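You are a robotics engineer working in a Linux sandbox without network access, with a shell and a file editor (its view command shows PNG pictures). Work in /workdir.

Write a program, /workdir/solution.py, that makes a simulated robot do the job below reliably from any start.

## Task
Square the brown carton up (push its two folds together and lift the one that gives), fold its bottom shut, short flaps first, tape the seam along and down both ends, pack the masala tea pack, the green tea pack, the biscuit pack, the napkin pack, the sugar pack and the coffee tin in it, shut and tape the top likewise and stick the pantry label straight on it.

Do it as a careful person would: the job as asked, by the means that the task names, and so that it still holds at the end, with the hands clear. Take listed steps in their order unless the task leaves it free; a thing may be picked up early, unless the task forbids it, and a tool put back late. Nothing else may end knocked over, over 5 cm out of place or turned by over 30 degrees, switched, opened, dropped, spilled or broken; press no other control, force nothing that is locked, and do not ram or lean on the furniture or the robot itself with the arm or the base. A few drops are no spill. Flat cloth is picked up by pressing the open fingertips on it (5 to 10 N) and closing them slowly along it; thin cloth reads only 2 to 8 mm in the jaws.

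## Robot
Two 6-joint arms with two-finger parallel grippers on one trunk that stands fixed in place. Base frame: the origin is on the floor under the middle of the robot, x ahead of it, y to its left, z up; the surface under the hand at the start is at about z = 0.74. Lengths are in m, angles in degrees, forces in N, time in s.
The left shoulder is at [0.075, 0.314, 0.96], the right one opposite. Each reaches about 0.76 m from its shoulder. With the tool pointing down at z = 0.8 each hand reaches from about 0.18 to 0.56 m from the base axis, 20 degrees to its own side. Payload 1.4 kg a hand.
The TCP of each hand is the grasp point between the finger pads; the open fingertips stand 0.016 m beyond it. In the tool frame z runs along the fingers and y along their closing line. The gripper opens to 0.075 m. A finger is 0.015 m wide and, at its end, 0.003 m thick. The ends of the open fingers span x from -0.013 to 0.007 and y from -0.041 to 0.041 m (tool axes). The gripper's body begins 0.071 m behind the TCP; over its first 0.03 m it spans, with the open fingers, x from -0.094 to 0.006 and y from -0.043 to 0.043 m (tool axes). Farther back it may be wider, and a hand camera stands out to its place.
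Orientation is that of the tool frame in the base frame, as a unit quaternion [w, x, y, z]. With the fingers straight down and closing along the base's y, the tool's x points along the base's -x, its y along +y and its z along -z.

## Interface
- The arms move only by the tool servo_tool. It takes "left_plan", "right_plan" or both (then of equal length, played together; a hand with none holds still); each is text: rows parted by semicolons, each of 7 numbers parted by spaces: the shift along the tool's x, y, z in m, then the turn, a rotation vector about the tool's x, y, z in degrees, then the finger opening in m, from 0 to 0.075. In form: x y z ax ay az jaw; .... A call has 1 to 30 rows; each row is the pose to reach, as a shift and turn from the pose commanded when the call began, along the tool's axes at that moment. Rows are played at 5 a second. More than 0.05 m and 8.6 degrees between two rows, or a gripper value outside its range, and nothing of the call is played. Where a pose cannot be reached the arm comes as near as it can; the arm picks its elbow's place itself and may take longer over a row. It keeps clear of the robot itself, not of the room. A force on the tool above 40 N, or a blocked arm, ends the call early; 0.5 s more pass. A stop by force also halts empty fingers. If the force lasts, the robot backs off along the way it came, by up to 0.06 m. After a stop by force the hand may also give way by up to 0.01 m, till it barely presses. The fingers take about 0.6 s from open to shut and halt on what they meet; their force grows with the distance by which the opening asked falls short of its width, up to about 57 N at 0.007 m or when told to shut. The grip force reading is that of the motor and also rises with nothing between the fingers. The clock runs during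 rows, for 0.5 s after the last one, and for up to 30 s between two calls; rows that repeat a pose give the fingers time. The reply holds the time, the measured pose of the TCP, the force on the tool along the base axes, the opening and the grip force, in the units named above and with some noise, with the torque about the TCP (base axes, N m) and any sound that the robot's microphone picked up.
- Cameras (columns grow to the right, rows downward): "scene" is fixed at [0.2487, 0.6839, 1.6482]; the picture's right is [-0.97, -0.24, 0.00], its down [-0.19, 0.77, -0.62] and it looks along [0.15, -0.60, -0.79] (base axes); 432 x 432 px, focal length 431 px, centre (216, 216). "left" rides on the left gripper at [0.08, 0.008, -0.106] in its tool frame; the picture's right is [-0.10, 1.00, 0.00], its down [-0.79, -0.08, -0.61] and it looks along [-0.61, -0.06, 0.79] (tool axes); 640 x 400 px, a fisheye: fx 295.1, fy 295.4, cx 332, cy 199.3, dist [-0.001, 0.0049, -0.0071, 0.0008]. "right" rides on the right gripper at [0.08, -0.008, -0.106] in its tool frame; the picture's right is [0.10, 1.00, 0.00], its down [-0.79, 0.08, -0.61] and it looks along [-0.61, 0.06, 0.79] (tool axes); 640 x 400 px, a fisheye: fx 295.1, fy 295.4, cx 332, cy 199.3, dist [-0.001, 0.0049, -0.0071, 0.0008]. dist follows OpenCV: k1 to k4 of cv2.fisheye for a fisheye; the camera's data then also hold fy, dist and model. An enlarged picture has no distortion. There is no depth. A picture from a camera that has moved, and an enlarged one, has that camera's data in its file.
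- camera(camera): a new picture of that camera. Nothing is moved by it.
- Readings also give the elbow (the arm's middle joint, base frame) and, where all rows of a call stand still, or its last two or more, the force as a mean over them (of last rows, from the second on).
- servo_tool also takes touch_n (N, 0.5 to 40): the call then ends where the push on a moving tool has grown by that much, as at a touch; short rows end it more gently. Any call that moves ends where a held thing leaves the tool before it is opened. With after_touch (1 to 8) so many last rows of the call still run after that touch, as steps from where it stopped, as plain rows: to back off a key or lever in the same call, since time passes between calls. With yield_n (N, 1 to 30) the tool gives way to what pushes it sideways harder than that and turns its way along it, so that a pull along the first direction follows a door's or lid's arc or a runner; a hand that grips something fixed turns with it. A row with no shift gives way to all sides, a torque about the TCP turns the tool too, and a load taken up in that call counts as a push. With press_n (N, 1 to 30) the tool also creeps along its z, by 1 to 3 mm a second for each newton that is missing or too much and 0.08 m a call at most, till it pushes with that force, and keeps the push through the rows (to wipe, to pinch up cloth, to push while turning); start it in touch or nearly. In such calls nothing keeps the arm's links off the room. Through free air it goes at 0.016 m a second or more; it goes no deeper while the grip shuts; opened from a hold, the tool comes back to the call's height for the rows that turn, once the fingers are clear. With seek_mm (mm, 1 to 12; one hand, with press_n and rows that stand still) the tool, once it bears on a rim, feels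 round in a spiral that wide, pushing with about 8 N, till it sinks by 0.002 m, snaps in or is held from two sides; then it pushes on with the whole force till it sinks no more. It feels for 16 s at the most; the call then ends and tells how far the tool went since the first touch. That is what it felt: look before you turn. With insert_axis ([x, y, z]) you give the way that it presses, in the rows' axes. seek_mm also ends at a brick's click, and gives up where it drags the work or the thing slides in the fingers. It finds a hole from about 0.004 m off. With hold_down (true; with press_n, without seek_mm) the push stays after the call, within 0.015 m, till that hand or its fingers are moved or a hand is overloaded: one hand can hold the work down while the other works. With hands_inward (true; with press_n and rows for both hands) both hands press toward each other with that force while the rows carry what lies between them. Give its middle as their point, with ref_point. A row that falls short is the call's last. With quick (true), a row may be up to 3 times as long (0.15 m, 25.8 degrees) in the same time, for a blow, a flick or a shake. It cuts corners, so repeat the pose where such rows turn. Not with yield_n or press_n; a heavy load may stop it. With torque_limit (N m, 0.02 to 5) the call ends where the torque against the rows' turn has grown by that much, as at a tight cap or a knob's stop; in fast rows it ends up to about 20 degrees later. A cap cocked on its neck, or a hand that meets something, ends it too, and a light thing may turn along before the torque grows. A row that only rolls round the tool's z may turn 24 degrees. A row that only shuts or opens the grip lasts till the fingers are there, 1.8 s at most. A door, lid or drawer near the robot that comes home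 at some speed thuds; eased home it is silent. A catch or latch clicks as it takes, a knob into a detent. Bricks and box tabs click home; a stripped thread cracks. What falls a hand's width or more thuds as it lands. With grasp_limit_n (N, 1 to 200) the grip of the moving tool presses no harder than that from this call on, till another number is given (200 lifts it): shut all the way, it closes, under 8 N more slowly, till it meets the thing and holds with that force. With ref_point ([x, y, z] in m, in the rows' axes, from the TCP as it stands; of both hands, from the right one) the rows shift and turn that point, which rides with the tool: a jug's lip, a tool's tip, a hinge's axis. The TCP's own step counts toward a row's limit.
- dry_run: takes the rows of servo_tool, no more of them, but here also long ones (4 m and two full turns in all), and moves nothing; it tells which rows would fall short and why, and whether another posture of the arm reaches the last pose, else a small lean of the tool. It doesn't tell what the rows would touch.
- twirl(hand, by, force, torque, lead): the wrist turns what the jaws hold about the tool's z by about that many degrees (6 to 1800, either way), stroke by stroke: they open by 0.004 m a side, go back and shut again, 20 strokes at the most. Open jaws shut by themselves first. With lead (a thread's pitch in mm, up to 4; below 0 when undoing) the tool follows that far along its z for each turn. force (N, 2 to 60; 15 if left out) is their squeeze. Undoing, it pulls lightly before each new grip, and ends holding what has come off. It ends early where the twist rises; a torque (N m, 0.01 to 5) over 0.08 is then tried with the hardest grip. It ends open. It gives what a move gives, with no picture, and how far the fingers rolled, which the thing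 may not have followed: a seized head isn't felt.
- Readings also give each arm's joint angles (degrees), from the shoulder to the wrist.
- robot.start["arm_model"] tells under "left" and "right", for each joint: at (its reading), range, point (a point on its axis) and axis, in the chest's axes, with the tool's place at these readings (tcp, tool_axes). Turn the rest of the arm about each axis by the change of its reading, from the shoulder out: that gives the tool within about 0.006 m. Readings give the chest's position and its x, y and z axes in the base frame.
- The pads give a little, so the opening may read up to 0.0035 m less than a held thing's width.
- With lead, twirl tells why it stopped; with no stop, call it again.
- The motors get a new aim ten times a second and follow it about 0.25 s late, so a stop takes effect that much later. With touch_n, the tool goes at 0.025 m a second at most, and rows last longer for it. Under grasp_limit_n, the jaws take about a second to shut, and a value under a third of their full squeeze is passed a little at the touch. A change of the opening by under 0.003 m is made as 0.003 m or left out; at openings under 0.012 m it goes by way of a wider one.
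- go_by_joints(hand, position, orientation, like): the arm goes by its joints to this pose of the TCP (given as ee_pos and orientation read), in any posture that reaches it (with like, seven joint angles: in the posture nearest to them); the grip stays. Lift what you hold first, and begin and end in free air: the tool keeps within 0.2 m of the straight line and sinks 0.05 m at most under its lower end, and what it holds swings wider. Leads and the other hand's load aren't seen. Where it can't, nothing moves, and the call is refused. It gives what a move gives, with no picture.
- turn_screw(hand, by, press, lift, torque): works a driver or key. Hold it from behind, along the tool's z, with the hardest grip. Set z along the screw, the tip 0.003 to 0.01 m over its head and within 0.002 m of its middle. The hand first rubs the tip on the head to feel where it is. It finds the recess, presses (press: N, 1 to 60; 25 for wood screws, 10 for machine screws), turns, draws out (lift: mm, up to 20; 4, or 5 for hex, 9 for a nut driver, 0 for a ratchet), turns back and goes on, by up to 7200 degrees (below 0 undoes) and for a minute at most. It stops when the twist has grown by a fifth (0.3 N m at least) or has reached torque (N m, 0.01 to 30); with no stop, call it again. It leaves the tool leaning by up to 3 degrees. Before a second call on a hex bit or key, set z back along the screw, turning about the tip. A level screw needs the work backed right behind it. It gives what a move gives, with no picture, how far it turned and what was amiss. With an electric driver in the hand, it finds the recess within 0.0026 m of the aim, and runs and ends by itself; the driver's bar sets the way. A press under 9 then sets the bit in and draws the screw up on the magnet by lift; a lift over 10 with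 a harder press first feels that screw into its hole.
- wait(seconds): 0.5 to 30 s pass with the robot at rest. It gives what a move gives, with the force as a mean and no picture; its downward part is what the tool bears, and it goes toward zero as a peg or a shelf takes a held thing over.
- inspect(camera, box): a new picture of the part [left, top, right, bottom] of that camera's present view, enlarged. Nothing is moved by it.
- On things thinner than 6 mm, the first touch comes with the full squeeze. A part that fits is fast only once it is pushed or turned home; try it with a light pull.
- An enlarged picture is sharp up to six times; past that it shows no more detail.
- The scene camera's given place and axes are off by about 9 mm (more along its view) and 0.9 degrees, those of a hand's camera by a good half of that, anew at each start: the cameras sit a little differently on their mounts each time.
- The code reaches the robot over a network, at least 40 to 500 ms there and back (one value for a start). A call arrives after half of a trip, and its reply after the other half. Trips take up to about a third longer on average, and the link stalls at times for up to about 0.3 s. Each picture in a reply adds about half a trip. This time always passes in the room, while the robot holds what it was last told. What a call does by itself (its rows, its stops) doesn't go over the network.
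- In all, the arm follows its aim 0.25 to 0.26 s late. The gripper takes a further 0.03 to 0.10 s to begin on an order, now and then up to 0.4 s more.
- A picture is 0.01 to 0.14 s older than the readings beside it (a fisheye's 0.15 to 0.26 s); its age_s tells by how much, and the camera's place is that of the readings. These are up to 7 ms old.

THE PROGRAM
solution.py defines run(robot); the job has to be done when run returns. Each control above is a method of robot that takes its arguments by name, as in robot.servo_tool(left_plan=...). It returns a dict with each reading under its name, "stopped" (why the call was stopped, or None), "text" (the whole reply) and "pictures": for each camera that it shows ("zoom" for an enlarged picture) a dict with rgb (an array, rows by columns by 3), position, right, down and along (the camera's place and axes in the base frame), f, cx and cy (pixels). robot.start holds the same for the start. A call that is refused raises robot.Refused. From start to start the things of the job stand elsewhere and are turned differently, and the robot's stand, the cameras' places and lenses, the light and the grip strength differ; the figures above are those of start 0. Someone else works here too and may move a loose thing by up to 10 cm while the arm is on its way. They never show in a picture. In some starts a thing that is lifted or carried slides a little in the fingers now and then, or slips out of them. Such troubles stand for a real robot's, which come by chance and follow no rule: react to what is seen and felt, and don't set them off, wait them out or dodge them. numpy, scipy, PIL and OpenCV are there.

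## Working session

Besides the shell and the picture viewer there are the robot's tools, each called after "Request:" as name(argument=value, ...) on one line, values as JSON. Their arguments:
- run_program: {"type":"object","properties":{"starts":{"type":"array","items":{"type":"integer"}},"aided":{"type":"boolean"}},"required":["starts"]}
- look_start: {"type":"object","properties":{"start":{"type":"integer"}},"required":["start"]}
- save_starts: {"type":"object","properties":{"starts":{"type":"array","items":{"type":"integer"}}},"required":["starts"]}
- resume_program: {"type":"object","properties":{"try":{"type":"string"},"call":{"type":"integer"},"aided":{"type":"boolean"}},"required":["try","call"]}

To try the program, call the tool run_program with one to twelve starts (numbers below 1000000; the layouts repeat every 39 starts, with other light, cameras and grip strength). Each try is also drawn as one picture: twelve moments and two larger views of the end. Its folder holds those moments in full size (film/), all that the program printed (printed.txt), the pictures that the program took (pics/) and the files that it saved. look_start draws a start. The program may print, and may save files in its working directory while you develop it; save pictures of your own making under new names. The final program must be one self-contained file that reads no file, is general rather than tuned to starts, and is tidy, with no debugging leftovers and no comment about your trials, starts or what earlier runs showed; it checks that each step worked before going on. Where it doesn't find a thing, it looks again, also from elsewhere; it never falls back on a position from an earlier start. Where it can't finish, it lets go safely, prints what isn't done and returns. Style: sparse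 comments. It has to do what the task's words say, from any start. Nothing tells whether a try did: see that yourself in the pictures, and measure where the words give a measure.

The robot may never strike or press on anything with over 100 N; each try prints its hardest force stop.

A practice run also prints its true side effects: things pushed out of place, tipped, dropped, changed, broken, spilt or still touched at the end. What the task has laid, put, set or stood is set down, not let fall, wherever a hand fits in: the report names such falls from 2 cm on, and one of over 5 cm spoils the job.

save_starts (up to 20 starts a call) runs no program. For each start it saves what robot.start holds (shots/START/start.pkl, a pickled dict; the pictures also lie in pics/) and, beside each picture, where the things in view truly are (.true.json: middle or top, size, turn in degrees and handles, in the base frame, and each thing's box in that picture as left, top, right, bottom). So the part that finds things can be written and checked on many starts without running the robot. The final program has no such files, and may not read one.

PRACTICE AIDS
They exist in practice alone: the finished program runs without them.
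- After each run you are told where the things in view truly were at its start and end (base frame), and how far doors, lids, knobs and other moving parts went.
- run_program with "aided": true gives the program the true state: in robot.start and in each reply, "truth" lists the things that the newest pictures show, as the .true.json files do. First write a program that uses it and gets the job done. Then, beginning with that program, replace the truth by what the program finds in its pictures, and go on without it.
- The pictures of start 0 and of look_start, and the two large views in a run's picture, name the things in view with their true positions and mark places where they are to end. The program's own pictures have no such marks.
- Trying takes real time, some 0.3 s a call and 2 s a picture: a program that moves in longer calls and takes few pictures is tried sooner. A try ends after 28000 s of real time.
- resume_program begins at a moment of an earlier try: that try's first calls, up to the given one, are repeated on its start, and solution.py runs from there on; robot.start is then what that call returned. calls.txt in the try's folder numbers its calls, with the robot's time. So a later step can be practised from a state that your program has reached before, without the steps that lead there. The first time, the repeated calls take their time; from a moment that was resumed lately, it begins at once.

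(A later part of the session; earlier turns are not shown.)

```bash
cd /workdir && cat src/g_goods.py src/h_square.py
```

```text
SOFT = 11
TILTS = (0, 10, -10, 20, -20, 30, 40)


def twins(name, pose):
    """The poses in which a good looks the same."""
    return [pose @ Pose(0 * Z, rot(Z, a)) for a in range(0, 360, 30 if name == TIN else 180)]


def grip_on(name, tilt, offset=0.0, lean=0):
    """The hand's pose in a good's frame."""
    height, R = GOODS[name][1][2], rot(X, lean) @ leaned(0, tilt)
    return Pose(vec(offset, 0, height / 2 - min(0.021, height - 0.01)) - R @ TIP, R)


def opening(name, slack):
    return min(OPEN, GOODS[name][1][1] + 2 * slack)


def hold_at(rig, hand, name, pose, grip, boxes):
    """The hand's pose with this grip on a good that stands at this pose, or None if it doesn't fit there."""
    for twin in twins(name, pose):
        at = twin @ grip
        if all(rig.clearance(hand, at.shifted(up * Z), boxes, opening(name, 0.008)) > 0.007 for up in (0.06, 0)):
            return at
    return None


def ways_to_take(rig, hand, name, pose, boxes, leans=(0, 12, -12)):
    for lean, tilt in itertools.product(leans, TILTS):
        if hold_at(rig, hand, name, pose, grip_on(name, tilt, 0, lean), boxes):
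            yield tilt, 0.0, lean


def see_good(rig, scene, name, hand):
    """Looks at a good from where the hand is. True if it is about where it was thought to be."""
    old = scene.goods[name]
    others = [(pose, GOODS[n][1] / 2) for n, pose in scene.goods.items() if n != name]
    pose, quality = find_good(Sight(rig, [rig.look(hand)]), name, others, old)
    if quality < 0.5:
        find_again(rig, scene, name)
        return False
    scene.goods[name] = Pose(pose.p, old.R if name == TIN else pose.R)
    return np.linalg.norm(pose.p - old.p) < 0.025 and (name == TIN or abs(wrap(yaw_of(pose) - yaw_of(old), 180)) < 25)


def find_again(rig, scene, name):
    taken = scene.boxes(name, 'carton')
    for postures in ((1, 2, 4, 6), (0, 3, 5, 6)):
        pose, quality = find_good(look_round(rig, scene, postures), name, taken)
        if quality > 0.5:
            scene.goods[name] = pose.shifted(SHEET_TOP * Z * scene.on_sheet(pose.p))
            return
    raise Failed(f'the {name} was lost')


def pick(rig, scene, name, hand, way):
    """Takes a good and lifts it a little. Returns the grip, or None if the good has moved or was missed."""
    boxes, size = scene.boxes(name), GOODS[name][1]
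    at = hold_at(rig, hand, name, scene.goods[name], grip_on(name, *way), boxes)
    rest(rig, scene, HANDS[hand == 'left'])
    rig.travel(hand, at.shifted(0.06 * Z), scene.boxes(), jaw=OPEN)
    if not see_good(rig, scene, name, hand):
        return None
    at = min((twin @ grip_on(name, *way) for twin in twins(name, scene.goods[name])), key=lambda p: angle(p.R, at.R))
    jaw = next((j for j in (opening(name, 0.014), opening(name, 0.011)) if rig.clearance(hand, at, boxes, j) > 0.007), opening(name, 0.008))
    rig.move(**{hand: (at.shifted(0.035 * Z), jaw)}, speed=0.1)
    trim = rig.settle(hand, at.shifted(0.035 * Z), within=0.003)
    rig.move(**{hand: at.shifted(trim)}, speed=0.06)
    if not rig.ended and rig.pose(hand).p[2] < at.p[2] + 0.009:
        rig.settle(hand, at, within=0.003)
        rig.move(**{hand: [0.0] * 6}, grasp_limit_n=SOFT)
        if abs(rig.width(hand) - size[1]) < 0.008:
            grip = (at @ grip_on(name, *way).inv()).inv() @ Pose(rig.pose(hand).p, at.R)
            grip = Pose(grip.p * (1, 0, 1), grip_on(name, way[0]).R) if not way[2] else grip_on(name, *way[:2])
            rig.move(**{hand: rig.cmd[hand].shifted(0.06 * Z)}, speed=0.08)
            if holding(rig, hand, name):
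                rig.load[hand] = np.c_[grip.inv() @ (CORNERS * (size / 2 - 0.006)), np.full(8, 0.006)]
                return grip
    rig.move(**{hand: [jaw, jaw, at.shifted(0.07 * Z)]}, speed=0.1)
    return None


def holding(rig, hand, name):
    return rig.width(hand) > GOODS[name][1][1] - 0.012


def let_go(rig, hand, jaw):
    rig.load[hand] = None
    rig.move(**{hand: [jaw] * 4})


def put(rig, scene, name, hand, grip, goal):
    """Carries a good to a pose on the table and sets it down. False if it slipped out on the way."""
    boxes = scene.boxes(name)
    at = hold_at(rig, hand, name, goal, grip, boxes) or max((twin @ grip for twin in twins(name, goal)), key=lambda p: rig.clearance(hand, p, boxes))
    rig.travel(hand, at.shifted(0.06 * Z), boxes, speed=0.15)
    if not holding(rig, hand, name):
        rig.load[hand] = None
        find_again(rig, scene, name)
        return False
    rig.move(**{hand: at.shifted(0.015 * Z)}, speed=0.08)
    trim = rig.settle(hand, at.shifted(0.015 * Z), within=0.003)
    rig.move(**{hand: at.shifted(trim - 0.003 * Z)}, speed=0.04)
    let_go(rig, hand, opening(name, 0.008))
    rig.move(**{hand: at.shifted(0.06 * Z)}, speed=0.1)
    scene.goods[name] = goal
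    return True


def free_spots(scene, name, zones, spacing):
    """Poses on the table, clear of these zones and with room for the fingers, the nearest first."""
    size, here = GOODS[name][1], scene.goods[name].p
    spaces = [cv2.distanceTransform(free.astype(np.uint8), cv2.DIST_L2, 5) * 0.005 - size[1] / 2 - margin for free, margin in (
        (outside(scene.boxes(name)), spacing), (outside(zones) & (scene.inland(TABLETOP) > 0.006), 0.004))]
    space, spots = np.minimum(*spaces), []
    for yaw in (0,) if name == TIN else range(0, 180, 30):
        i, j = np.round((size[0] - size[1] + 0.01) / 0.01 * vec(cosd(yaw), sind(yaw))).astype(int)
        free = np.minimum.reduce([np.roll(space, (s * i, s * j), (0, 1)) for s in (-1, 0, 1)])[::2, ::2] > 0
        spots += [flat((*p[:2], yaw), TABLE + size[2] / 2) for p in TABLETOP[::2, ::2][free] if p[1] > 0 and math.hypot(p[0] - 0.06, p[1] - 0.3) < 0.57]
    return sorted(spots, key=lambda s: np.linalg.norm(s.p - here))


def handy(rig, name, pose, boxes):
    return next(ways_to_take(rig, 'left', name, pose, boxes, (0,)), None) is not None


def plan_carry(rig, scene, name, spots, hands=HANDS):
    """The hand, its way of gripping and the goal with which a good gets to the first spot that will do."""
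    boxes = scene.boxes(name)
    ways = [(hand, way) for hand in hands for way in itertools.islice(ways_to_take(rig, hand, name, scene.goods[name], boxes), 4)]
    for spot in spots if ways else ():
        for hand, way in ways:
            if hold_at(rig, hand, name, spot, grip_on(name, way[0]), boxes):
                return hand, way, spot
    return None


def fingertip_on(rig, hand, points, boxes):
    """The hand's axes for pressing its shut fingertips down on all of these points."""
    d = points[0] - rig.arm[hand].base
    for tilt, roll in itertools.product((20, 30, 40, 50, 57, 64), (0, 60, -60, 90, -90)):
        R = leaned(math.degrees(math.atan2(d[1], d[0])), tilt, roll)
        if all(rig.clearance(hand, against(p, Z, R), boxes, tips=False) > 0.008 for p in (points[0] + 0.035 * Z, points[0], points[-1])):
            return R
    return None


def pressed_along(rig, hand, path, press, pull):
    """Commands under which the fingertips press down and then pull along a path."""
    way = unit(path[-1].p - path[0].p)
    return [rig.arm[hand].braced(p, [(p @ TIP, press * Z - (k > 0) * pull * way)]) for k, p in enumerate(path)]


def plan_drag(rig, scene, name):
    """The hand, its axes and the goal with which a good is drawn to where it is easier to take."""
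    start, boxes, size = scene.goods[name], scene.boxes(name), GOODS[name][1]
    outline = np.c_[CORNERS * (size / 2 - 0.012) * (1, 1, 0), np.full(8, 0.012)]
    outline = np.vstack([outline[::2], outline[::2] * (0, 1, 1, 1)])

    def room(pose):
        return gap(np.c_[pose @ outline[:, :3] - (size[2] / 2 - 0.003) * Z, outline[:, 3]], boxes)

    options = []
    for hand, heading in itertools.product(HANDS, range(90, 271, 15)):
        for far in np.arange(0.015, 0.25, 0.015):
            goal = start.shifted(far * rot(Z, heading) @ X)
            if room(goal) < min(0.008, room(start)) or scene.inland(goal.p) < 0.05:
                break
            reach = np.linalg.norm((goal.p - rig.arm[hand].base)[:2])
            if far > 0.025:
                options.append((max(reach, 0.47) + 0.15 * far + 0.02 * (hand == 'right') + max(0.03 - room(goal), 0), hand, goal))
    options.sort(key=lambda o: o[0])
    for sure in (True, False):
        for _, hand, goal in options[:150]:
            if not sure or next(ways_to_take(rig, hand, name, goal, boxes), None):
                R = fingertip_on(rig, hand, [p @ (size[2] / 2 * Z) for p in (start, goal)], boxes)
                if R is not None:
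                    return hand, R, goal
    return None


def drag(rig, scene, name, hand, R, goal):
    """Presses the shut fingertips on a good and draws it over the table."""
    top = GOODS[name][1][2] / 2 * Z
    rest(rig, scene, HANDS[hand == 'left'])
    rig.travel(hand, against(scene.goods[name].p + top + 0.03 * Z, Z, R), scene.boxes(), jaw=OPEN)
    if not see_good(rig, scene, name, hand):
        return
    start, way = scene.goods[name], goal.p - scene.goods[name].p
    above = against(start.p + top + 0.012 * Z - 0.005 * unit(way), Z, R)
    rig.move(**{hand: [0.0, 0.0, above]}, speed=0.08)
    rig.settle(hand, above, within=0.003)
    if rig.touch(hand, -Z, 0.035):
        at = rig.pose(hand)
        rig.move(**{hand: pressed_along(rig, hand, [at.shifted(t * way) for t in np.linspace(0, 1, 6)], 4, 1.5)}, speed=0.05)
        scene.goods[name] = start.shifted((rig.pose(hand).p - at.p) * (1, 1, 0))
    rig.move(**{hand: [rig.pose(hand), (rig.pose(hand).shifted(0.05 * Z), OPEN)]}, speed=0.08)
    see_good(rig, scene, name, hand)


def in_zones(name, pose, zones):
    return not outside(zones)[~outside([(pose, GOODS[name][1] / 2 - 0.009)])].all()


def plan_clearing(rig, scene, name, zones, later):
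    """The next move that brings a good nearer to a free spot where the left hand can take it later."""
    boxes = scene.boxes(name, 'carton') + later
    spots = (s for spacing in (0.03, 0.016) for s in free_spots(scene, name, zones, spacing) if s.p[1] > 0.21 or handy(rig, name, s, boxes))
    if plan := plan_carry(rig, scene, name, spots, ['left']):
        return plan
    if scene.goods[name].p[1] < 0.05 and not any(scene.on_sheet(p.p) for p in scene.goods.values()):
        z = TABLE + SHEET_TOP + GOODS[name][1][2] / 2
        spots = [flat((x, y, yaw), z) for x in (0.32, 0.35, 0.38, 0.29, 0.41, 0.44) for y in (0, -0.04) for yaw in (90, 60, 120, 0, 30, 150)]
        return plan_carry(rig, scene, name, (s for s in spots if scene.on_sheet(s.p, 0.05) and handy(rig, name, s, scene.boxes(name))), ['right'])
    return None


def clear(rig, scene, zones, later, urgent=None):
    """Moves the goods out of the zones, to where they can be taken while the boxes in later stand on the table."""
    for _ in range(24):
        if urgent:
            todo = [n for n, p in scene.goods.items() if in_zones(n, p, urgent)]
        else:
            todo = [n for n, p in scene.goods.items()
                    if in_zones(n, p, zones) or p.p[1] < 0.2 and not handy(rig, n, p, scene.boxes(n, 'carton') + later)]
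        if not todo:
            return
        todo.sort(key=lambda n: (not scene.on_sheet(scene.goods[n].p), -scene.goods[n].p[1]))
        for name in todo:
            if plan := plan_clearing(rig, scene, name, zones, later):
                if grip := pick(rig, scene, name, *plan[:2]):
                    put(rig, scene, name, plan[0], grip, plan[2])
                break
        else:
            name, plan = next(((n, plan) for n in todo if (plan := plan_drag(rig, scene, n))), (None, None))
            if plan is None:
                break
            drag(rig, scene, name, *plan)
    raise Failed('no room could be made for the carton')


def plan_stations(scene):
    """Where the flat carton is squared up, where the carton is worked on and where it is packed."""
    solid = scene.boxes('carton', *GOODS)
    edge = np.array([(x, y, 0.01, 0) for x in np.linspace(-0.135, 0.135, 10) for y in np.linspace(-0.297, 0.127, 15)])
    poke = np.array([(x, -0.325, z, 0.015) for x in (-0.05, 0, 0.05, 0.09) for z in (0.02, 0.06)])

    def room(pose, balls):
        return gap(np.c_[pose @ balls[:, :3], balls[:, 3]], solid)

    least = min(room(scene.sheet, edge) - 0.002, 0.008)
    options = [flat((x, y, yaw), TABLE) for x in np.arange(0.31, 0.43, 0.01) for y in np.arange(-0.06, 0.07, 0.01) for yaw in (0, -8, 8)]
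    options.sort(key=lambda p: abs(p.p[0] - max(0.35, scene.low[0] + 0.07)) + 0.5 * p.p[1] + abs(yaw_of(p)) / 300)
    for pose in options:
        if room(pose, edge) > 0.012 and room(pose, poke) > 0.012 and all(room(scene.sheet.toward(pose, t), edge) > least for t in (0.1, 0.25, 0.5, 0.75)):
            x = max(0.35, scene.low[0] + 0.1)
            return pose, flat((x, -0.03, 0), TABLE), flat((x - 0.02, 0.05, 0), TABLE)
    raise Failed('there is no room for the flat carton')


def slide_sheet(rig, scene, goal):
    """Both hands press their fingertips on the flat carton and slide it."""
    for _ in range(4):
        start = see_sheet(rig, scene)
        if np.linalg.norm(start.p - goal.p) < 0.014 and angle(start.R, goal.R) < 4:
            return
        paths = {}
        for hand, y in (('left', 0.07), ('right', -0.2)):
            spot = vec(np.clip(0.38 - (start.p[0] + goal.p[0]) / 2, -0.09, 0.09), y, SHEET_TOP)
            points = [start.toward(goal, t) @ spot for t in np.linspace(0, 1, 6)]
            R = fingertip_on(rig, hand, points, scene.boxes('carton'))
            if R is None:
                raise Failed('the flat carton is out of reach')
            above = against(points[0] + 0.014 * Z, Z, R)
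            rig.travel(hand, above.shifted(0.02 * Z), scene.boxes(), jaw=0.0)
            rig.move(**{hand: above}, speed=0.08)
            rig.touch(hand, -Z, 0.04)
            paths[hand] = [rig.pose(hand).shifted(p - points[0]) for p in points]
        rig.move(**{h: pressed_along(rig, h, paths[h], 5, 1.8) for h in HANDS}, speed=0.06)
        rig.move(**{h: [rig.pose(h), rig.pose(h).shifted(0.05 * Z)] for h in HANDS}, speed=0.08)
        scene.sheet = goal
    raise Failed('the flat carton could not be brought into place')


def square_up(rig, scene, height, hold):
    """One fingertip backs the left fold. The other pushes the right fold up and over, till the creases have set."""
    sheet, poke = scene.sheet, vec(-0.003, -OPEN / 2, 0.016)

    def backing(y, z, tilt=-35):
        return against(sheet @ vec(0, y, z), Z, sheet.R @ rot(X, tilt) @ leaned())

    def poking(y, z, tilt=18, force=0 * Z):
        R, p = sheet.R @ rot(X, tilt) @ leaned(), sheet @ vec(0, y, z)
        return rig.arm['right'].braced(Pose(p - R @ poke, R), [(p, sheet.R @ force)])

    def tip():
        return sheet.inv() @ (rig.pose('right') @ poke)

    def swung(a, force):
        d = vec(0, -LONG - 0.17 * cosd(a), 0.17 * sind(a)) if a <= 100 else vec(0, -0.1, 1)
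        return poking(pivot - 0.17 * cosd(a), floor + 0.004 + 0.17 * sind(a), 18 + min(a, 100) / 5, force * unit(d))

    rig.travel('left', backing(0.139, 0.04), scene.boxes(), jaw=0.0)
    rig.travel('right', poking(-0.318, 0.045), scene.boxes(), jaw=OPEN)
    rig.move(left=backing(0.139, 0.012), right=poking(-0.318, 0.014), speed=0.06)
    rig.move(left=backing(0.139, -0.009), speed=0.04)
    rig.touch('right', -Z, 0.04)
    floor = tip()[2] - 0.0008
    rig.move(right=poking(-0.318, floor + height + 0.002), speed=0.03)
    sag = floor + height - tip()[2]
    rig.move(right=poking(-0.258, floor + height + 0.002 + sag), speed=0.04)
    pivot = tip()[1] + 0.17; print('floor',floor,'sag',sag,'tip',tip())
    rig.move(right=[poking(pivot - 0.17, floor + height + 0.008, 18, -9 * Y), swung(12, 13), swung(30, 11), swung(45, 7)], speed=0.06); rp(rig,'pop'); print(tip())
    opened = tip()[2] > 0.06 and abs(math.hypot(tip()[1] - pivot, tip()[2]) - 0.17) < 0.022
    if opened:
        rig.move(right=[swung(a, force) for a, force in ((65, 4), (85, 4), (100, 4), (102, 7))], speed=0.08); rp(rig,100)
        rig.move(left=backing(0.23, 0.09, -45))
        rig.move(left=backing(0.30, 0.2, -45))
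        rig.move(right=[swung(a, 7) for a in (120, 135, 138)], speed=0.08); rp(rig,135)
        rig.wait(hold); rp(rig,'held')
        rig.move(right=[swung(a, 1) for a in (135, 120, 105, 92, 85)], speed=0.08)
        middle = vec(0, pivot + LONG / 2, WIDE / 2 + CARD / 2)
        scene.carton, scene.sheet = Carton(sheet @ Pose(middle - HIGH / 2 * X, LYING)), None
    else:
        rig.move(left=backing(0.15, 0.05))
    rig.move(right=rig.pose('right').shifted(sheet.R @ vec(0, -0.04, 0.05)), speed=0.08)
    return opened


def make_room(rig, scene):
    """Clears the middle of the table and brings the flat carton there."""
    square, scene.bench, scene.stowage = plan_stations(scene)
    zones = [box_of(square, block((-0.145, -0.36, 0), (0.145, 0.14, 0))), box_of(square, block((-0.05, 0, 0), (0.07, 0.175, 0))),
             (flat((0.4, scene.bench.p[1], 0), TABLE), vec(0.12, 0.15, 0)), (scene.stowage, vec(0.1, 0.14, 0))]
    zones += [(scene.bench @ flat((0, 0, yaw), 0), vec(0.07, 0.16, 0)) for yaw in (0, 45, 90, 135)]
    later = [(scene.stowage.shifted(0.093 * Z), vec(0.09, 0.13, 0.093))]
    sweep = [box_of(scene.sheet.toward(square, t), SHEET[0] * (1.06, 1.03, 1) + 0.004 * Y) for t in (0.1, 0.4, 0.7, 1)]
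    clear(rig, scene, zones + sweep, later, urgent=sweep)
    slide_sheet(rig, scene, square)
    clear(rig, scene, zones, later)
```

```bash
cd /workdir && cat src/i_turn.py src/j_flaps.py exp/dev2.py exp/e39.py; cat tools/lib.py
```

```text
LEANS = np.array([rot(Z, az) @ rot(Y, -tilt) @ frame(-Z, x=-X) @ rot(Z, roll)
                  for az in range(-90, 91, 15) for tilt in range(10, 71, 10) for roll in range(-150, 151, 15)])


def ease(rig, hand, pose, boxes, others=(), shape=hand_shape(0.0)):
    """0 for a pose well within reach and clear of everything, less for a tight one."""
    q, reach = rig.arm[hand].solve(pose)
    if reach < 4:
        return -99
    balls = rig.arm[hand].balls(q, shape)
    room = min([gap(balls[18:], boxes + FRAME)] + [gap_between(balls, b) - 0.01 for b in others])
    return min(reach - 15, 0) + 1000 * min(room - 0.018, 0)


def plan_tips(rig, carton, hand, side, path, turn):
    """The hand's pose along a path of the carton, with its shut fingertips on the middle of a wall."""
    def at(R, follow, t, away=0.0):
        c = path(t)
        middle, out, _ = c.hinge(side)
        point = middle - HIGH / 2 * c.pose.R[:, 2] + (CARD / 2 + away) * out
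        return against(point, out, rot(Z, follow * turn * (t - 0.5)) @ R), point, out

    out = path(0.5).hinge(side)[1]
    boxes = {t: path(t).boxes() for t in (0, 0.5, 1)}
    best = (-50, None, None)
    for R in sorted(LEANS[LEANS[:, :, 2] @ out < -0.3], key=lambda R: abs(R[:, 2] @ out + 0.65)):
        for follow in (1, 0.5) if abs(turn) > 20 else (1,):
            score = -20 * abs(R[:, 2] @ out + 0.65) - 4 * (1 - follow)
            for t in boxes:
                if score > best[0]:
                    score += ease(rig, hand, at(R, follow, t)[0], boxes[t])
            best = max(best, (score, R, follow), key=lambda b: b[0])
    if best[1] is None:
        raise Failed('the carton is out of reach')
    return functools.partial(at, *best[1:])


def shove(rig, scene, dx, dy, turn):
    """Both hands squeeze the carton between their fingertips and slide it."""
    carton = scene.carton
    middle = carton.middle()

    def path(t):
        c = carton.moved(0, 0, t * turn)
        return c.moved(*(middle - c.middle())[:2] + t * vec(dx, dy), 0)

    sides = sorted(SIDES, key=lambda side: -path(0.5).hinge(side)[1][1])[::3]
    tips = {hand: plan_tips(rig, carton, hand, side, path, turn) for hand, side in zip(HANDS, sides)}

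    def at(hand, t, away=0.0, force=0.0):
        pose, point, out = tips[hand](t, away)
        return rig.arm[hand].braced(pose, [(point, force * out)])

    for hand in HANDS:
        rig.travel(hand, at(hand, 0, 0.025), scene.boxes(), jaw=0.0)
    rig.move(**{h: [at(h, 0), at(h, 0, 0, 4)] for h in HANDS}, speed=0.05)
    rig.move(**{h: [at(h, t, 0, 4) for t in np.linspace(0, 1, 3 + round(abs(turn) / 10))[1:]] for h in HANDS}, speed=0.06, spin=25)
    rig.move(**{h: [at(h, 1), at(h, 1, 0.03)] for h in HANDS}, speed=0.06)
    scene.carton = path(1)


def bring(rig, scene, goal, near=0.015, **free):
    """Slides the carton till its middle and its yaw are those of the goal."""
    for _ in range(4):
        miss, turn = (goal.p - scene.carton.middle())[:2], wrap(yaw_of(goal) - scene.carton.yaw())
        if np.linalg.norm(miss) < near and abs(turn) < 5:
            return
        shove(rig, scene, *miss, np.clip(turn, -70, 70))
        see_carton(rig, scene, **free)
    raise Failed('the carton could not be brought into place')


def stand_up(rig, scene, goal):
    """Pinches the upper flap of the lying carton, swings that end up and sets the carton down."""
    carton = scene.carton
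    crease = Pose(carton.hinge('far')[0], rot(Z, carton.yaw()))
    foot = crease @ vec(carton.depth, 0, -WIDE)

    def raised(a, lift=0.0):
        R = crease.R @ rot(Y, a)
        return Pose(foot - R @ vec(carton.depth, 0, -WIDE) + lift * Z, R)

    def carried(a, end, lift):
        p = raised(a, lift).p
        p[:2] = raised(15).p[:2] + (end - raised(15).p[:2]) * max((a - 15) / 75, 0) ** 1.5
        return Pose(p, raised(a).R)

    def pinch(K, pitch, way, jaw=0.0, back=0.0):
        R = K.R @ rot(Y, pitch)
        grip = K @ (-FLAP * X) + (0.03 - back) * R[:, 0] + max(jaw / 2 - 0.008, 0) * R[:, 2]
        return Pose(grip, frame(R @ rot(Z, way[0]) @ X, y=way[1] * R[:, 2]))

    def path(way, end):
        swing = [pinch(carried(a, end, 0.012), max(30 - a, 0) / 2, way) for a in (25, 40, 55, 70, 82, 90)]
        return [pinch(crease, 30, way, 0.06, 0.05), pinch(crease, 30, way, 0.06), pinch(raised(15), 15, way)] + swing + [pinch(carried(90, end, -0.004), 0, way)]

    options = []
    for hand, swerve, flip, short in itertools.product(HANDS, (-40, -30, -20, 20, 30, 40), (1, -1), (0, 0.02, 0.04)):
        end = goal.p[:2] + (WIDE / 2 - short) * crease.R[:2, 0]
        poses = path((swerve, flip), end)
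        reach = rig.arm[hand].margin(*poses)
        if reach > 4:
            room = min(rig.clearance(hand, p, scene.boxes('carton'), 0.06) for p in poses[:3])
            options.append((min(reach, 12) + 1000 * min(room, 0.018) - 200 * short - abs(swerve) / 10, hand, poses, end))
    if not options:
        raise Failed('the flap to lift the carton by is out of reach')
    _, hand, poses, end = max(options, key=lambda o: o[0])
    rig.travel(hand, poses[0], scene.boxes(), jaw=0.06)
    rig.move(**{hand: poses[1]}, speed=0.06)
    rig.move(**{hand: [(poses[2], 0.012), 0.0, 0.0, 0.0, 0.0]}, speed=0.06, grasp_limit_n=25); rp(rig,'pinched')
    held = rig.width(hand) > 0.0008
    if held:
        rig.move(**{hand: poses[3:-1]}, speed=0.08, spin=25); rp(rig,'hang')
        rig.move(**{hand: poses[-1]}, speed=0.04); rp(rig,'down')
        scene.carton = carton.at(Pose([*goal.p[:2], TABLE + carton.depth], crease.R)).moved(*end - WIDE / 2 * crease.R[:2, 0] - goal.p[:2], 0)
    else:
        rig.move(**{hand: (poses[1], 0.06)}, speed=0.06)
    away = rig.cmd[hand] @ Pose(-0.055 * Z)
    rig.move(**{hand: [0.035, 0.035, 0.035, away]}, speed=0.08)
    return held


CREASED = 48


def ramp_of(R, out):
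    """Slope of the shut fingers' underside, from the tip inward, and the point on it that meets a flap's edge."""
    p = FINGERS @ R.T
    depth = p @ (cosd(30) * Z + sind(30) * out)
    tip, back = p[depth[:6].argmin()], p[18 + depth[18:24].argmin()]
    inward, up = (tip - back) @ out, back[2] - tip[2]
    if math.hypot(inward, up) < 0.027:
        return 90.0, None
    return math.degrees(math.atan2(up, inward)) % 360, tip + (back - tip) * 0.02 / math.hypot(inward, up)


def on_flap(hinge, out, R, a):
    """The hand's pose and its point of touch with the flap folded by a: first on its edge, then on its face."""
    up, face = cosd(a) * Z - sind(a) * out, sind(a) * Z + cosd(a) * out
    slope, point = ramp_of(R, out)
    if a < 90 - slope:
        touch = hinge + FLAP * up
        return Pose(touch - point, R), touch
    touch = hinge + 0.062 * up + CARD / 2 * face
    return against(touch, face, R), touch


def plan_crease(rig, hand, carton, side):
    """The place on the hinge and the hand's axes for pressing a flap over by its edge."""
    middle, out, half = carton.hinge(side)
    along, boxes, arm = cross(Z, out), carton.boxes(but=side), rig.arm[hand]
    options = []
    for R in LEANS:
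        slope = ramp_of(R, out)[0]
        if 25 < slope < 58 and arm.margin(on_flap(middle + 0.03 * Z, out, R, 0)[0]) > 6:
            give = arm.give(on_flap(middle, out, R, 0)[0], cosd(slope) * Z + sind(slope) * out)
            for shift in (0, -0.03, 0.03):
                hinge = middle + shift * along
                score = min(ease(rig, hand, on_flap(hinge, out, R, a)[0], boxes) for a in (0, CREASED))
                options.append((score - abs(slope - 42) / 2 - 100 * abs(shift) - 15000 * half * give, hinge, R))
    if not options:
        raise Failed(f'the {side} flap is out of reach')
    return max(options, key=lambda o: o[0])


def plan_stop(rig, hand, carton, side, aim, others):
    """A pose in which the hand backs this wall, as nearly opposite the aim as may be."""
    middle, out, half = carton.hinge(side)
    along, boxes = cross(Z, out), carton.boxes()
    wanted = (aim - middle) @ along
    options = []
    for shift in np.clip(wanted + vec(0, -0.03, 0.03, -0.06, 0.06), 0.025 - half, half - 0.025):
        point = middle + shift * along - 0.022 * Z + CARD / 2 * out
        for R in LEANS[LEANS[:, :, 2] @ out < 0.1][::2]:
            pose = against(point, out, R)
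            options.append((ease(rig, hand, pose, boxes, others) - 150 * abs(shift - wanted) - 3 * R[2, 2], pose, point))
    return max(options, key=lambda o: o[0])


def crease_flap(rig, carton, side, hand):
    """One hand breaks the flap's crease by pressing on its edge while the other backs the opposite wall."""
    other = HANDS[hand == 'left']
    score, hinge, R = plan_crease(rig, hand, carton, side)
    _, out, half = carton.hinge(side)
    slope = ramp_of(R, out)[0]

    def at(a, moment=0.0, lift=0.0):
        pose, touch = on_flap(hinge + lift * Z, out, R, a)
        lean = slope - np.interp(a, (15, CREASED), (3, 15))
        force = 2 * half * moment / (FLAP * sind(lean + a)) * (cosd(lean) * Z + sind(lean) * out)
        return rig.arm[hand].braced(pose, [(touch, force)]), force @ out

    pusher = [rig.arm[hand].balls(rig.arm[hand].solve(at(a)[0])[0], hand_shape(0.0)) for a in (0, CREASED)]
    s2, stop, point = plan_stop(rig, other, carton, SIDES[SIDES.index(side) ^ 1], hinge, pusher)
    print('fold', side, round(score), Pose(hinge, R), round(slope), 'stop', round(s2), stop)
    rig.travel(hand, rig.home[hand], carton.boxes(), jaw=0.0)
    rig.travel(other, stop.shifted(-0.02 * out), carton.boxes(), jaw=0.0)
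    rig.travel(hand, at(0, lift=0.03)[0], carton.boxes())
    rig.move(**{hand: at(0)[0], other: stop}, speed=0.06)
    for a, moment in ((0, 1.0), (12, 2.8), (30, 2.6), (CREASED, 2.0)):
        pose, push = at(a, moment)
        rig.move(**{hand: pose, other: rig.arm[other].braced(stop, [(point, -max(push - 2.0, 0) * out)])}, speed=0.06); a and rp(rig,a)
    rig.move(**{hand: [at(30)[0], at(10, lift=0.035)[0]], other: [stop, stop.shifted(-0.02 * out)]}, speed=0.08)
    carton.flaps[side] = CREASED / 2


def leaning(carton, hand, tilt, lean):
    """Fingers closing across the carton, the hand tilted to its own side and leaning toward the robot."""
    s = 1 if hand == 'left' else -1
    return carton.pose.R @ rot(Y, -lean) @ rot(X, -s * tilt) @ frame(-Z, x=s * Y)


def press_flaps(rig, carton, sides, end, hold):
    """Both hands press a pair of creased flaps down and keep them there till the folds have set."""
    def at(hand, a, moment=0.0, lift=0.0):
        side = sides[hand == 'right']
        middle, out, half = carton.hinge(side)
        short = side in ('left', 'right')
        middle = middle + (0 if short else 0.045 if hand == 'left' else -0.045) * carton.pose.R[:, 1]
        up, face = cosd(a) * Z - sind(a) * out, sind(a) * Z + cosd(a) * out
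        touch = middle + 0.064 * up + CARD / 2 * face + lift * Z
        pose = against(touch, face, leaning(carton, hand, 30 if short else 42, 12))
        return rig.arm[hand].braced(pose, [(touch, 2 * half * moment / 0.064 * face)])

    def both(*steps, speed=0.06):
        return rig.move(**{h: [at(h, *step) for step in steps] for h in HANDS}, speed=speed)

    for hand in HANDS:
        rig.travel(hand, at(hand, 0, 0, 0.01), carton.boxes(), jaw=0.0)
    for a in [a for a in (25, 45, 65, 90, 115) if a < end] + [end]:
        both((a, np.interp(a, (25, 60), (0.3, 1.5)))); rp(rig,a)
    rig.last = rig.robot.wait(seconds=hold)
    both((end - 25,), (end - 50,), (45, 0, 0.01), (30, 0, 0.04), speed=0.08)
    carton.flaps.update(dict.fromkeys(sides, end - 45))


# ---- dev layer 2: logging robot, state snapshots
import time
def freeze(v):
    if isinstance(v,dict): return {k:freeze(x) for k,x in v.items()}
    if isinstance(v,(list,tuple)): return type(v)(freeze(x) for x in v)
    if type(v).__name__ in globals() and isinstance(globals()[type(v).__name__],type) and hasattr(v,'__dict__'):
        return {'__c':type(v).__name__,**{k:freeze(x) for k,x in v.__dict__.items() if k not in('robot','rig') and not callable(x)}}
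    return v
def thaw(v):
        d={k:thaw(x) for k,x in v.items() if k!='__c'}
        if '__c' not in v: return d
        o=object.__new__(globals()[v['__c']]); o.__dict__.update(d); return o
    if isinstance(v,(list,tuple)): return type(v)(thaw(x) for x in v)
    return v
class Spy:
    def __init__(s,robot): s.r=robot; s.start=robot.start; s.T=dict(truth(robot.start)); s.now=dict(s.T); s.n=0; s.t0=time.time()
    def __getattr__(s,k):
        f=getattr(s.r,k)
        if k=='Refused' or not callable(f): return f
        def call(**a):
            r=f(**a); s.n+=1; s.now=truth(r); s.T.update(s.now); return r
        return call
def mark(g,tag,*state):
    """snapshot for resuming: resume at the printed call"""
    g.wait(0.5) if hasattr(g,'wait') else setattr(g,'last',g.robot.wait(seconds=0.5))
    pickle.dump((g.last['clock'],g.robot.n,freeze((g,)+state)),open(f'mark_{tag}.pkl','wb'))
    print(f'[{tag} call {g.robot.n} t={g.last["clock"]:.0f} real {time.time()-g.robot.t0:.0f}]')
def restore(robot,run,tag):
    c,n,st=pickle.load(open(f'/workdir/runs/{run}/mark_{tag}.pkl','rb')); st=thaw(st); g=st[0]
    old={h:g.reading(h) for h in HANDS}; g.robot=Spy(robot); g.robot.n=n; g.last=robot.start
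    d=max(np.linalg.norm(g.reading(h).p-old[h].p) for h in HANDS)
    if d>0.002: print('RESUME MISMATCH',d)
    return st
def keepviews(g,tag,views):
    pickle.dump((freeze(views),dict(g.robot.T),g.grey,dict(g.robot.now)),open(f'views_{tag}.pkl','wb'))
def off(P,Q,per=360): return f"{np.round((P.p-Q.p)[:2]*1000).astype(int).tolist()} {wrap(yaw_of(P)-yaw_of(Q),per):.1f}"
def true_sheet(T):
    P=carton_pose({n:t for n,t in T.items()})[0]; return Pose([*P.p[:2],TABLE],rot(Z,yaw_of(P)))
def scene_errors(S,T):
    t=T['pantry label']; o=['label '+off(S.label,Pose(t['centre'],rot(Z,t['yaw']+90)),180),'gun '+off(S.gun,gun_truth(T))]
    if S.sheet is not None: o.append('sheet '+off(S.sheet,true_sheet(T),180))
    o+=[n[:3]+' '+off(P,Pose(T[n]['centre'],rot(Z,T[n]['yaw'])),180 if 'tin' not in n else .01) for n,P in S.goods.items()]
    print(' | '.join(o))
Rig=_Rig
def rp(g,tag):
    print(' ',tag,*[f"{h[0]} F{np.round(g.force(h)).astype(int).tolist()} w{g.width(h)}" for h in HANDS if np.linalg.norm(g.force(h))>2.5 or g.jaw[h]==0],cstate(g.robot.now),(g.ended or '')[:50])
def true_good(g,n):
    t=g.robot.T[n]; return Pose(t['centre'],rot(Z,t['yaw']))
def traced(name,say):
    f=globals()[name]
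    def w(*a,**k):
        r=f(*a,**k); s=say(r,*a,**k)
        if s: print(f't{a[0].last["clock"]:.0f} c{a[0].robot.n} {name}',s,(a[0].ended or '')[:60])
        return r
    globals()[name]=w
def carton_err(g,C):
    try: M,th=carton_mid(g.robot.now)
    except Exception: return 'unseen'
    y=M.R[:,1]; z=M.R[:,0]*np.sign(M.R[:,0]@C.pose.R[:,2]); y=y*np.sign(y@C.pose.R[:,1]); e=M.R@vec(0,-cosd(th),sind(th)); x=cross(y,z); e*=np.sign(e@x)
    return f"at {np.round(C.middle(),3).tolist()} yaw {C.yaw():.1f} err {np.round(1000*(C.middle()-M.p)).astype(int).tolist()} {wrap(C.yaw()-math.degrees(math.atan2(-y[0],y[1])),180):.1f} skew {C.skew:.1f}/{math.degrees(math.asin(e@y)):.1f} {[round(v) for v in C.flaps.values()]} {flaps(g.robot.now)}"
LOOKS=[]
_find_carton=find_carton
def find_carton(sight,guess,**k):
    r=_find_carton(sight,guess,**k); LOOKS.append(r[1])
    pickle.dump(freeze((sight.views,sight.grey,guess,k,r,SPY[0].now)),open(f'carton_{SPY[0].n:04d}.pkl','wb')); return r
SPY=[]
_si=Spy.__init__
def _init(s,robot): _si(s,robot); SPY[:]=[s]
Spy.__init__=_init
per=lambda n: .01 if n==TIN else 180
traced('see_good',lambda r,g,S,n,h: f"{n[:3]} {r} err {off(S.goods[n],true_good(g,n),per(n))}")
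traced('pick',lambda r,g,S,n,h,way: f"{n[:3]} {h} {way} {r is not None} w {g.width(h)} inhand {np.round(1000*(g.pose(h).inv()@true_good(g,n).p)).astype(int).tolist()} believed {r and np.round(1000*r.inv().p).astype(int).tolist()}")
traced('put',lambda r,g,S,n,h,grip,goal: f"{n[:3]} {r} {np.round(goal.p,3).tolist()} err {off(goal,true_good(g,n),per(n))}")
traced('drag',lambda r,g,S,n,h,R,goal: f"{n[:3]} {h} err {off(goal,true_good(g,n),per(n))}")
traced('see_sheet',lambda r,g,S: f"{np.round(r.p[:2],3).tolist()} {yaw_of(r):.0f} err {off(r,true_sheet(g.robot.now))}")
traced('see_carton',lambda r,g,S,**k: f"q{LOOKS[-1]:.2f} "+carton_err(g,r))
def stock(robot):
    g = Rig(Spy(robot))
    views = survey(g); points = calibrate(g, views)
    g.grey = {h: table_colour([v for v in views if v.hand == h]) for h in HANDS}
    S=Scene(g, views, points)
    touches, more = feel_table(g, S)
    pickle.dump(freeze((g,views+more,touches,g.robot.T)),open('stock.pkl','wb'))
    S=Scene(g, views + more, calibrate(g, views + more, touches)); scene_errors(S,g.robot.T); print(S.low,S.high)
    mark(g,'stock',S); return g,S
def run(robot):
    g,S=stock(robot)
    make_room(g,S); mark(g,'room',S)
    see_sheet(g,S)
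    for h in (0.010,0.008,0.012):
        if square_up(g,S,h,{1:5,9:12,22:20,26:30}.get(start_no(),12)): break
        see_sheet(g,S)
    see_carton(g,S,skew=True); mark(g,'square',S)
    bring(g,S,flat((0.43,-0.03,0),TABLE),skew=True); mark(g,'lying',S)
    print(stand_up(g,S,S.bench))
    see_carton(g,S,skew=True); mark(g,'stands',S)
import glob,json,sys,pickle,os
from PIL import Image
src=''.join(open(f).read() for f in sorted(glob.glob('/workdir/src/*.py')))+open('/workdir/exp/dev.py').read()+open('/workdir/exp/dev2.py').read()
exec(compile(src,'lib','exec'))
def load(png):
    d=json.load(open(png[:-4]+'.json')); d['rgb']=np.array(Image.open(png).convert('RGB')); return View(d)
def save(a,f='/tmp/m.png'): Image.fromarray(np.asarray(a,np.uint8)).save(f)
def lastrun(): return sorted(glob.glob('/workdir/runs/*'))[-1]
def truths(s):
    T={}
    for c in ['scene','right','left']:
        for t in json.load(open(f'/workdir/shots/{s}/pics/000_{c}.true.json'))['things']: T[t['name']]=t
    return T
def start(s): return pickle.load(open(f'/workdir/shots/{s}/start.pkl','rb'))
S0=start(0)
ARM={h:Arm(S0['arm_model'][h],np.array(S0['chest position'])) for h in HANDS}
ITEMS=['masala tea pack','green tea pack','biscuit pack','napkin pack','sugar pack','coffee tin']
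def carton0(s):
    T=truths(s)
    if 'brown carton' in T: c=T['brown carton']; return Pose([*c['centre'][:2],TABLE],rot(Z,c['yaw']+90))
    for n,off in (('left wall',(0,.04)),('back wall',(0,-.17))):
        t=T.get('brown carton '+n)
        if t:
            R=rot(Z,math.degrees(math.atan2(-t['axis'][1],-t['axis'][0]))); return Pose(vec(*t['centre'][:2],TABLE)-R@vec(*off,0),R)
def surveyed(run):
    """offline rig, calibrated views, seen points, truth"""
    S,pics,T=pickle.load(open(f'/workdir/runs/{run}/survey.pkl','rb'))
    class Rb: start=S
    g=_Rig(Rb); views=[]
    for h,p,jaw in pics[:14]:
        v=View(p); v.hand,v.jaw,v.read=h,jaw,v.pose@g.given[h].inv(); views.append(g.place(v))
    f=f'/workdir/runs/{run}/calib.pkl'
    if os.path.exists(f):
        z,m,pts=pickle.load(open(f,'rb'))
        for h in HANDS: g.arm[h].zero=z[h]; g.mount[h]=Pose(*m[h])
        for v in views: g.place(v)
    else:
        pts=calibrate(g,views); pickle.dump(({h:g.arm[h].zero for h in HANDS},{h:(g.mount[h].p,g.mount[h].R) for h in HANDS},pts),open(f,'wb'))
    return g,views,pts,T
def boxlines(im,v,P,half,col=(255,0,255),k=1):
    c=np.array(list(itertools.product((-1,1),repeat=3)))*half
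    for i,j in itertools.combinations(range(8),2):
        if (c[i]!=c[j]).sum()==1: cv2.polylines(im,[np.round((v.project(P@np.linspace(c[i],c[j],8))+.5)*k*8-4).astype(np.int32)],False,col,1,cv2.LINE_AA,3)
def grid(ims,cols):
    ims=list(ims)+[0*ims[0]]*(-len(ims)%cols); return np.vstack([np.hstack(ims[k:k+cols]) for k in range(0,len(ims),cols)])
np.set_printoptions(suppress=True,linewidth=200,precision=3)
BaseRig=_Rig
def stocked(run):
    """offline rig, calibrated views, points, truth from either kind of survey"""
    f=f'/workdir/runs/{run}/stocked.pkl'
    if os.path.exists(f): return thaw(pickle.load(open(f,'rb')))
    if os.path.exists(f'/workdir/runs/{run}/stock.pkl'):
        g,views,touches,T=thaw(pickle.load(open(f'/workdir/runs/{run}/stock.pkl','rb'))); pts=calibrate(g,views,touches)
    else:
        g,views,pts,T=surveyed(run); g.grey={h:table_colour([v for v in views if v.hand==h]) for h in HANDS}
    pickle.dump(freeze((g,views,pts,T)),open(f,'wb')); return g,views,pts,T
```

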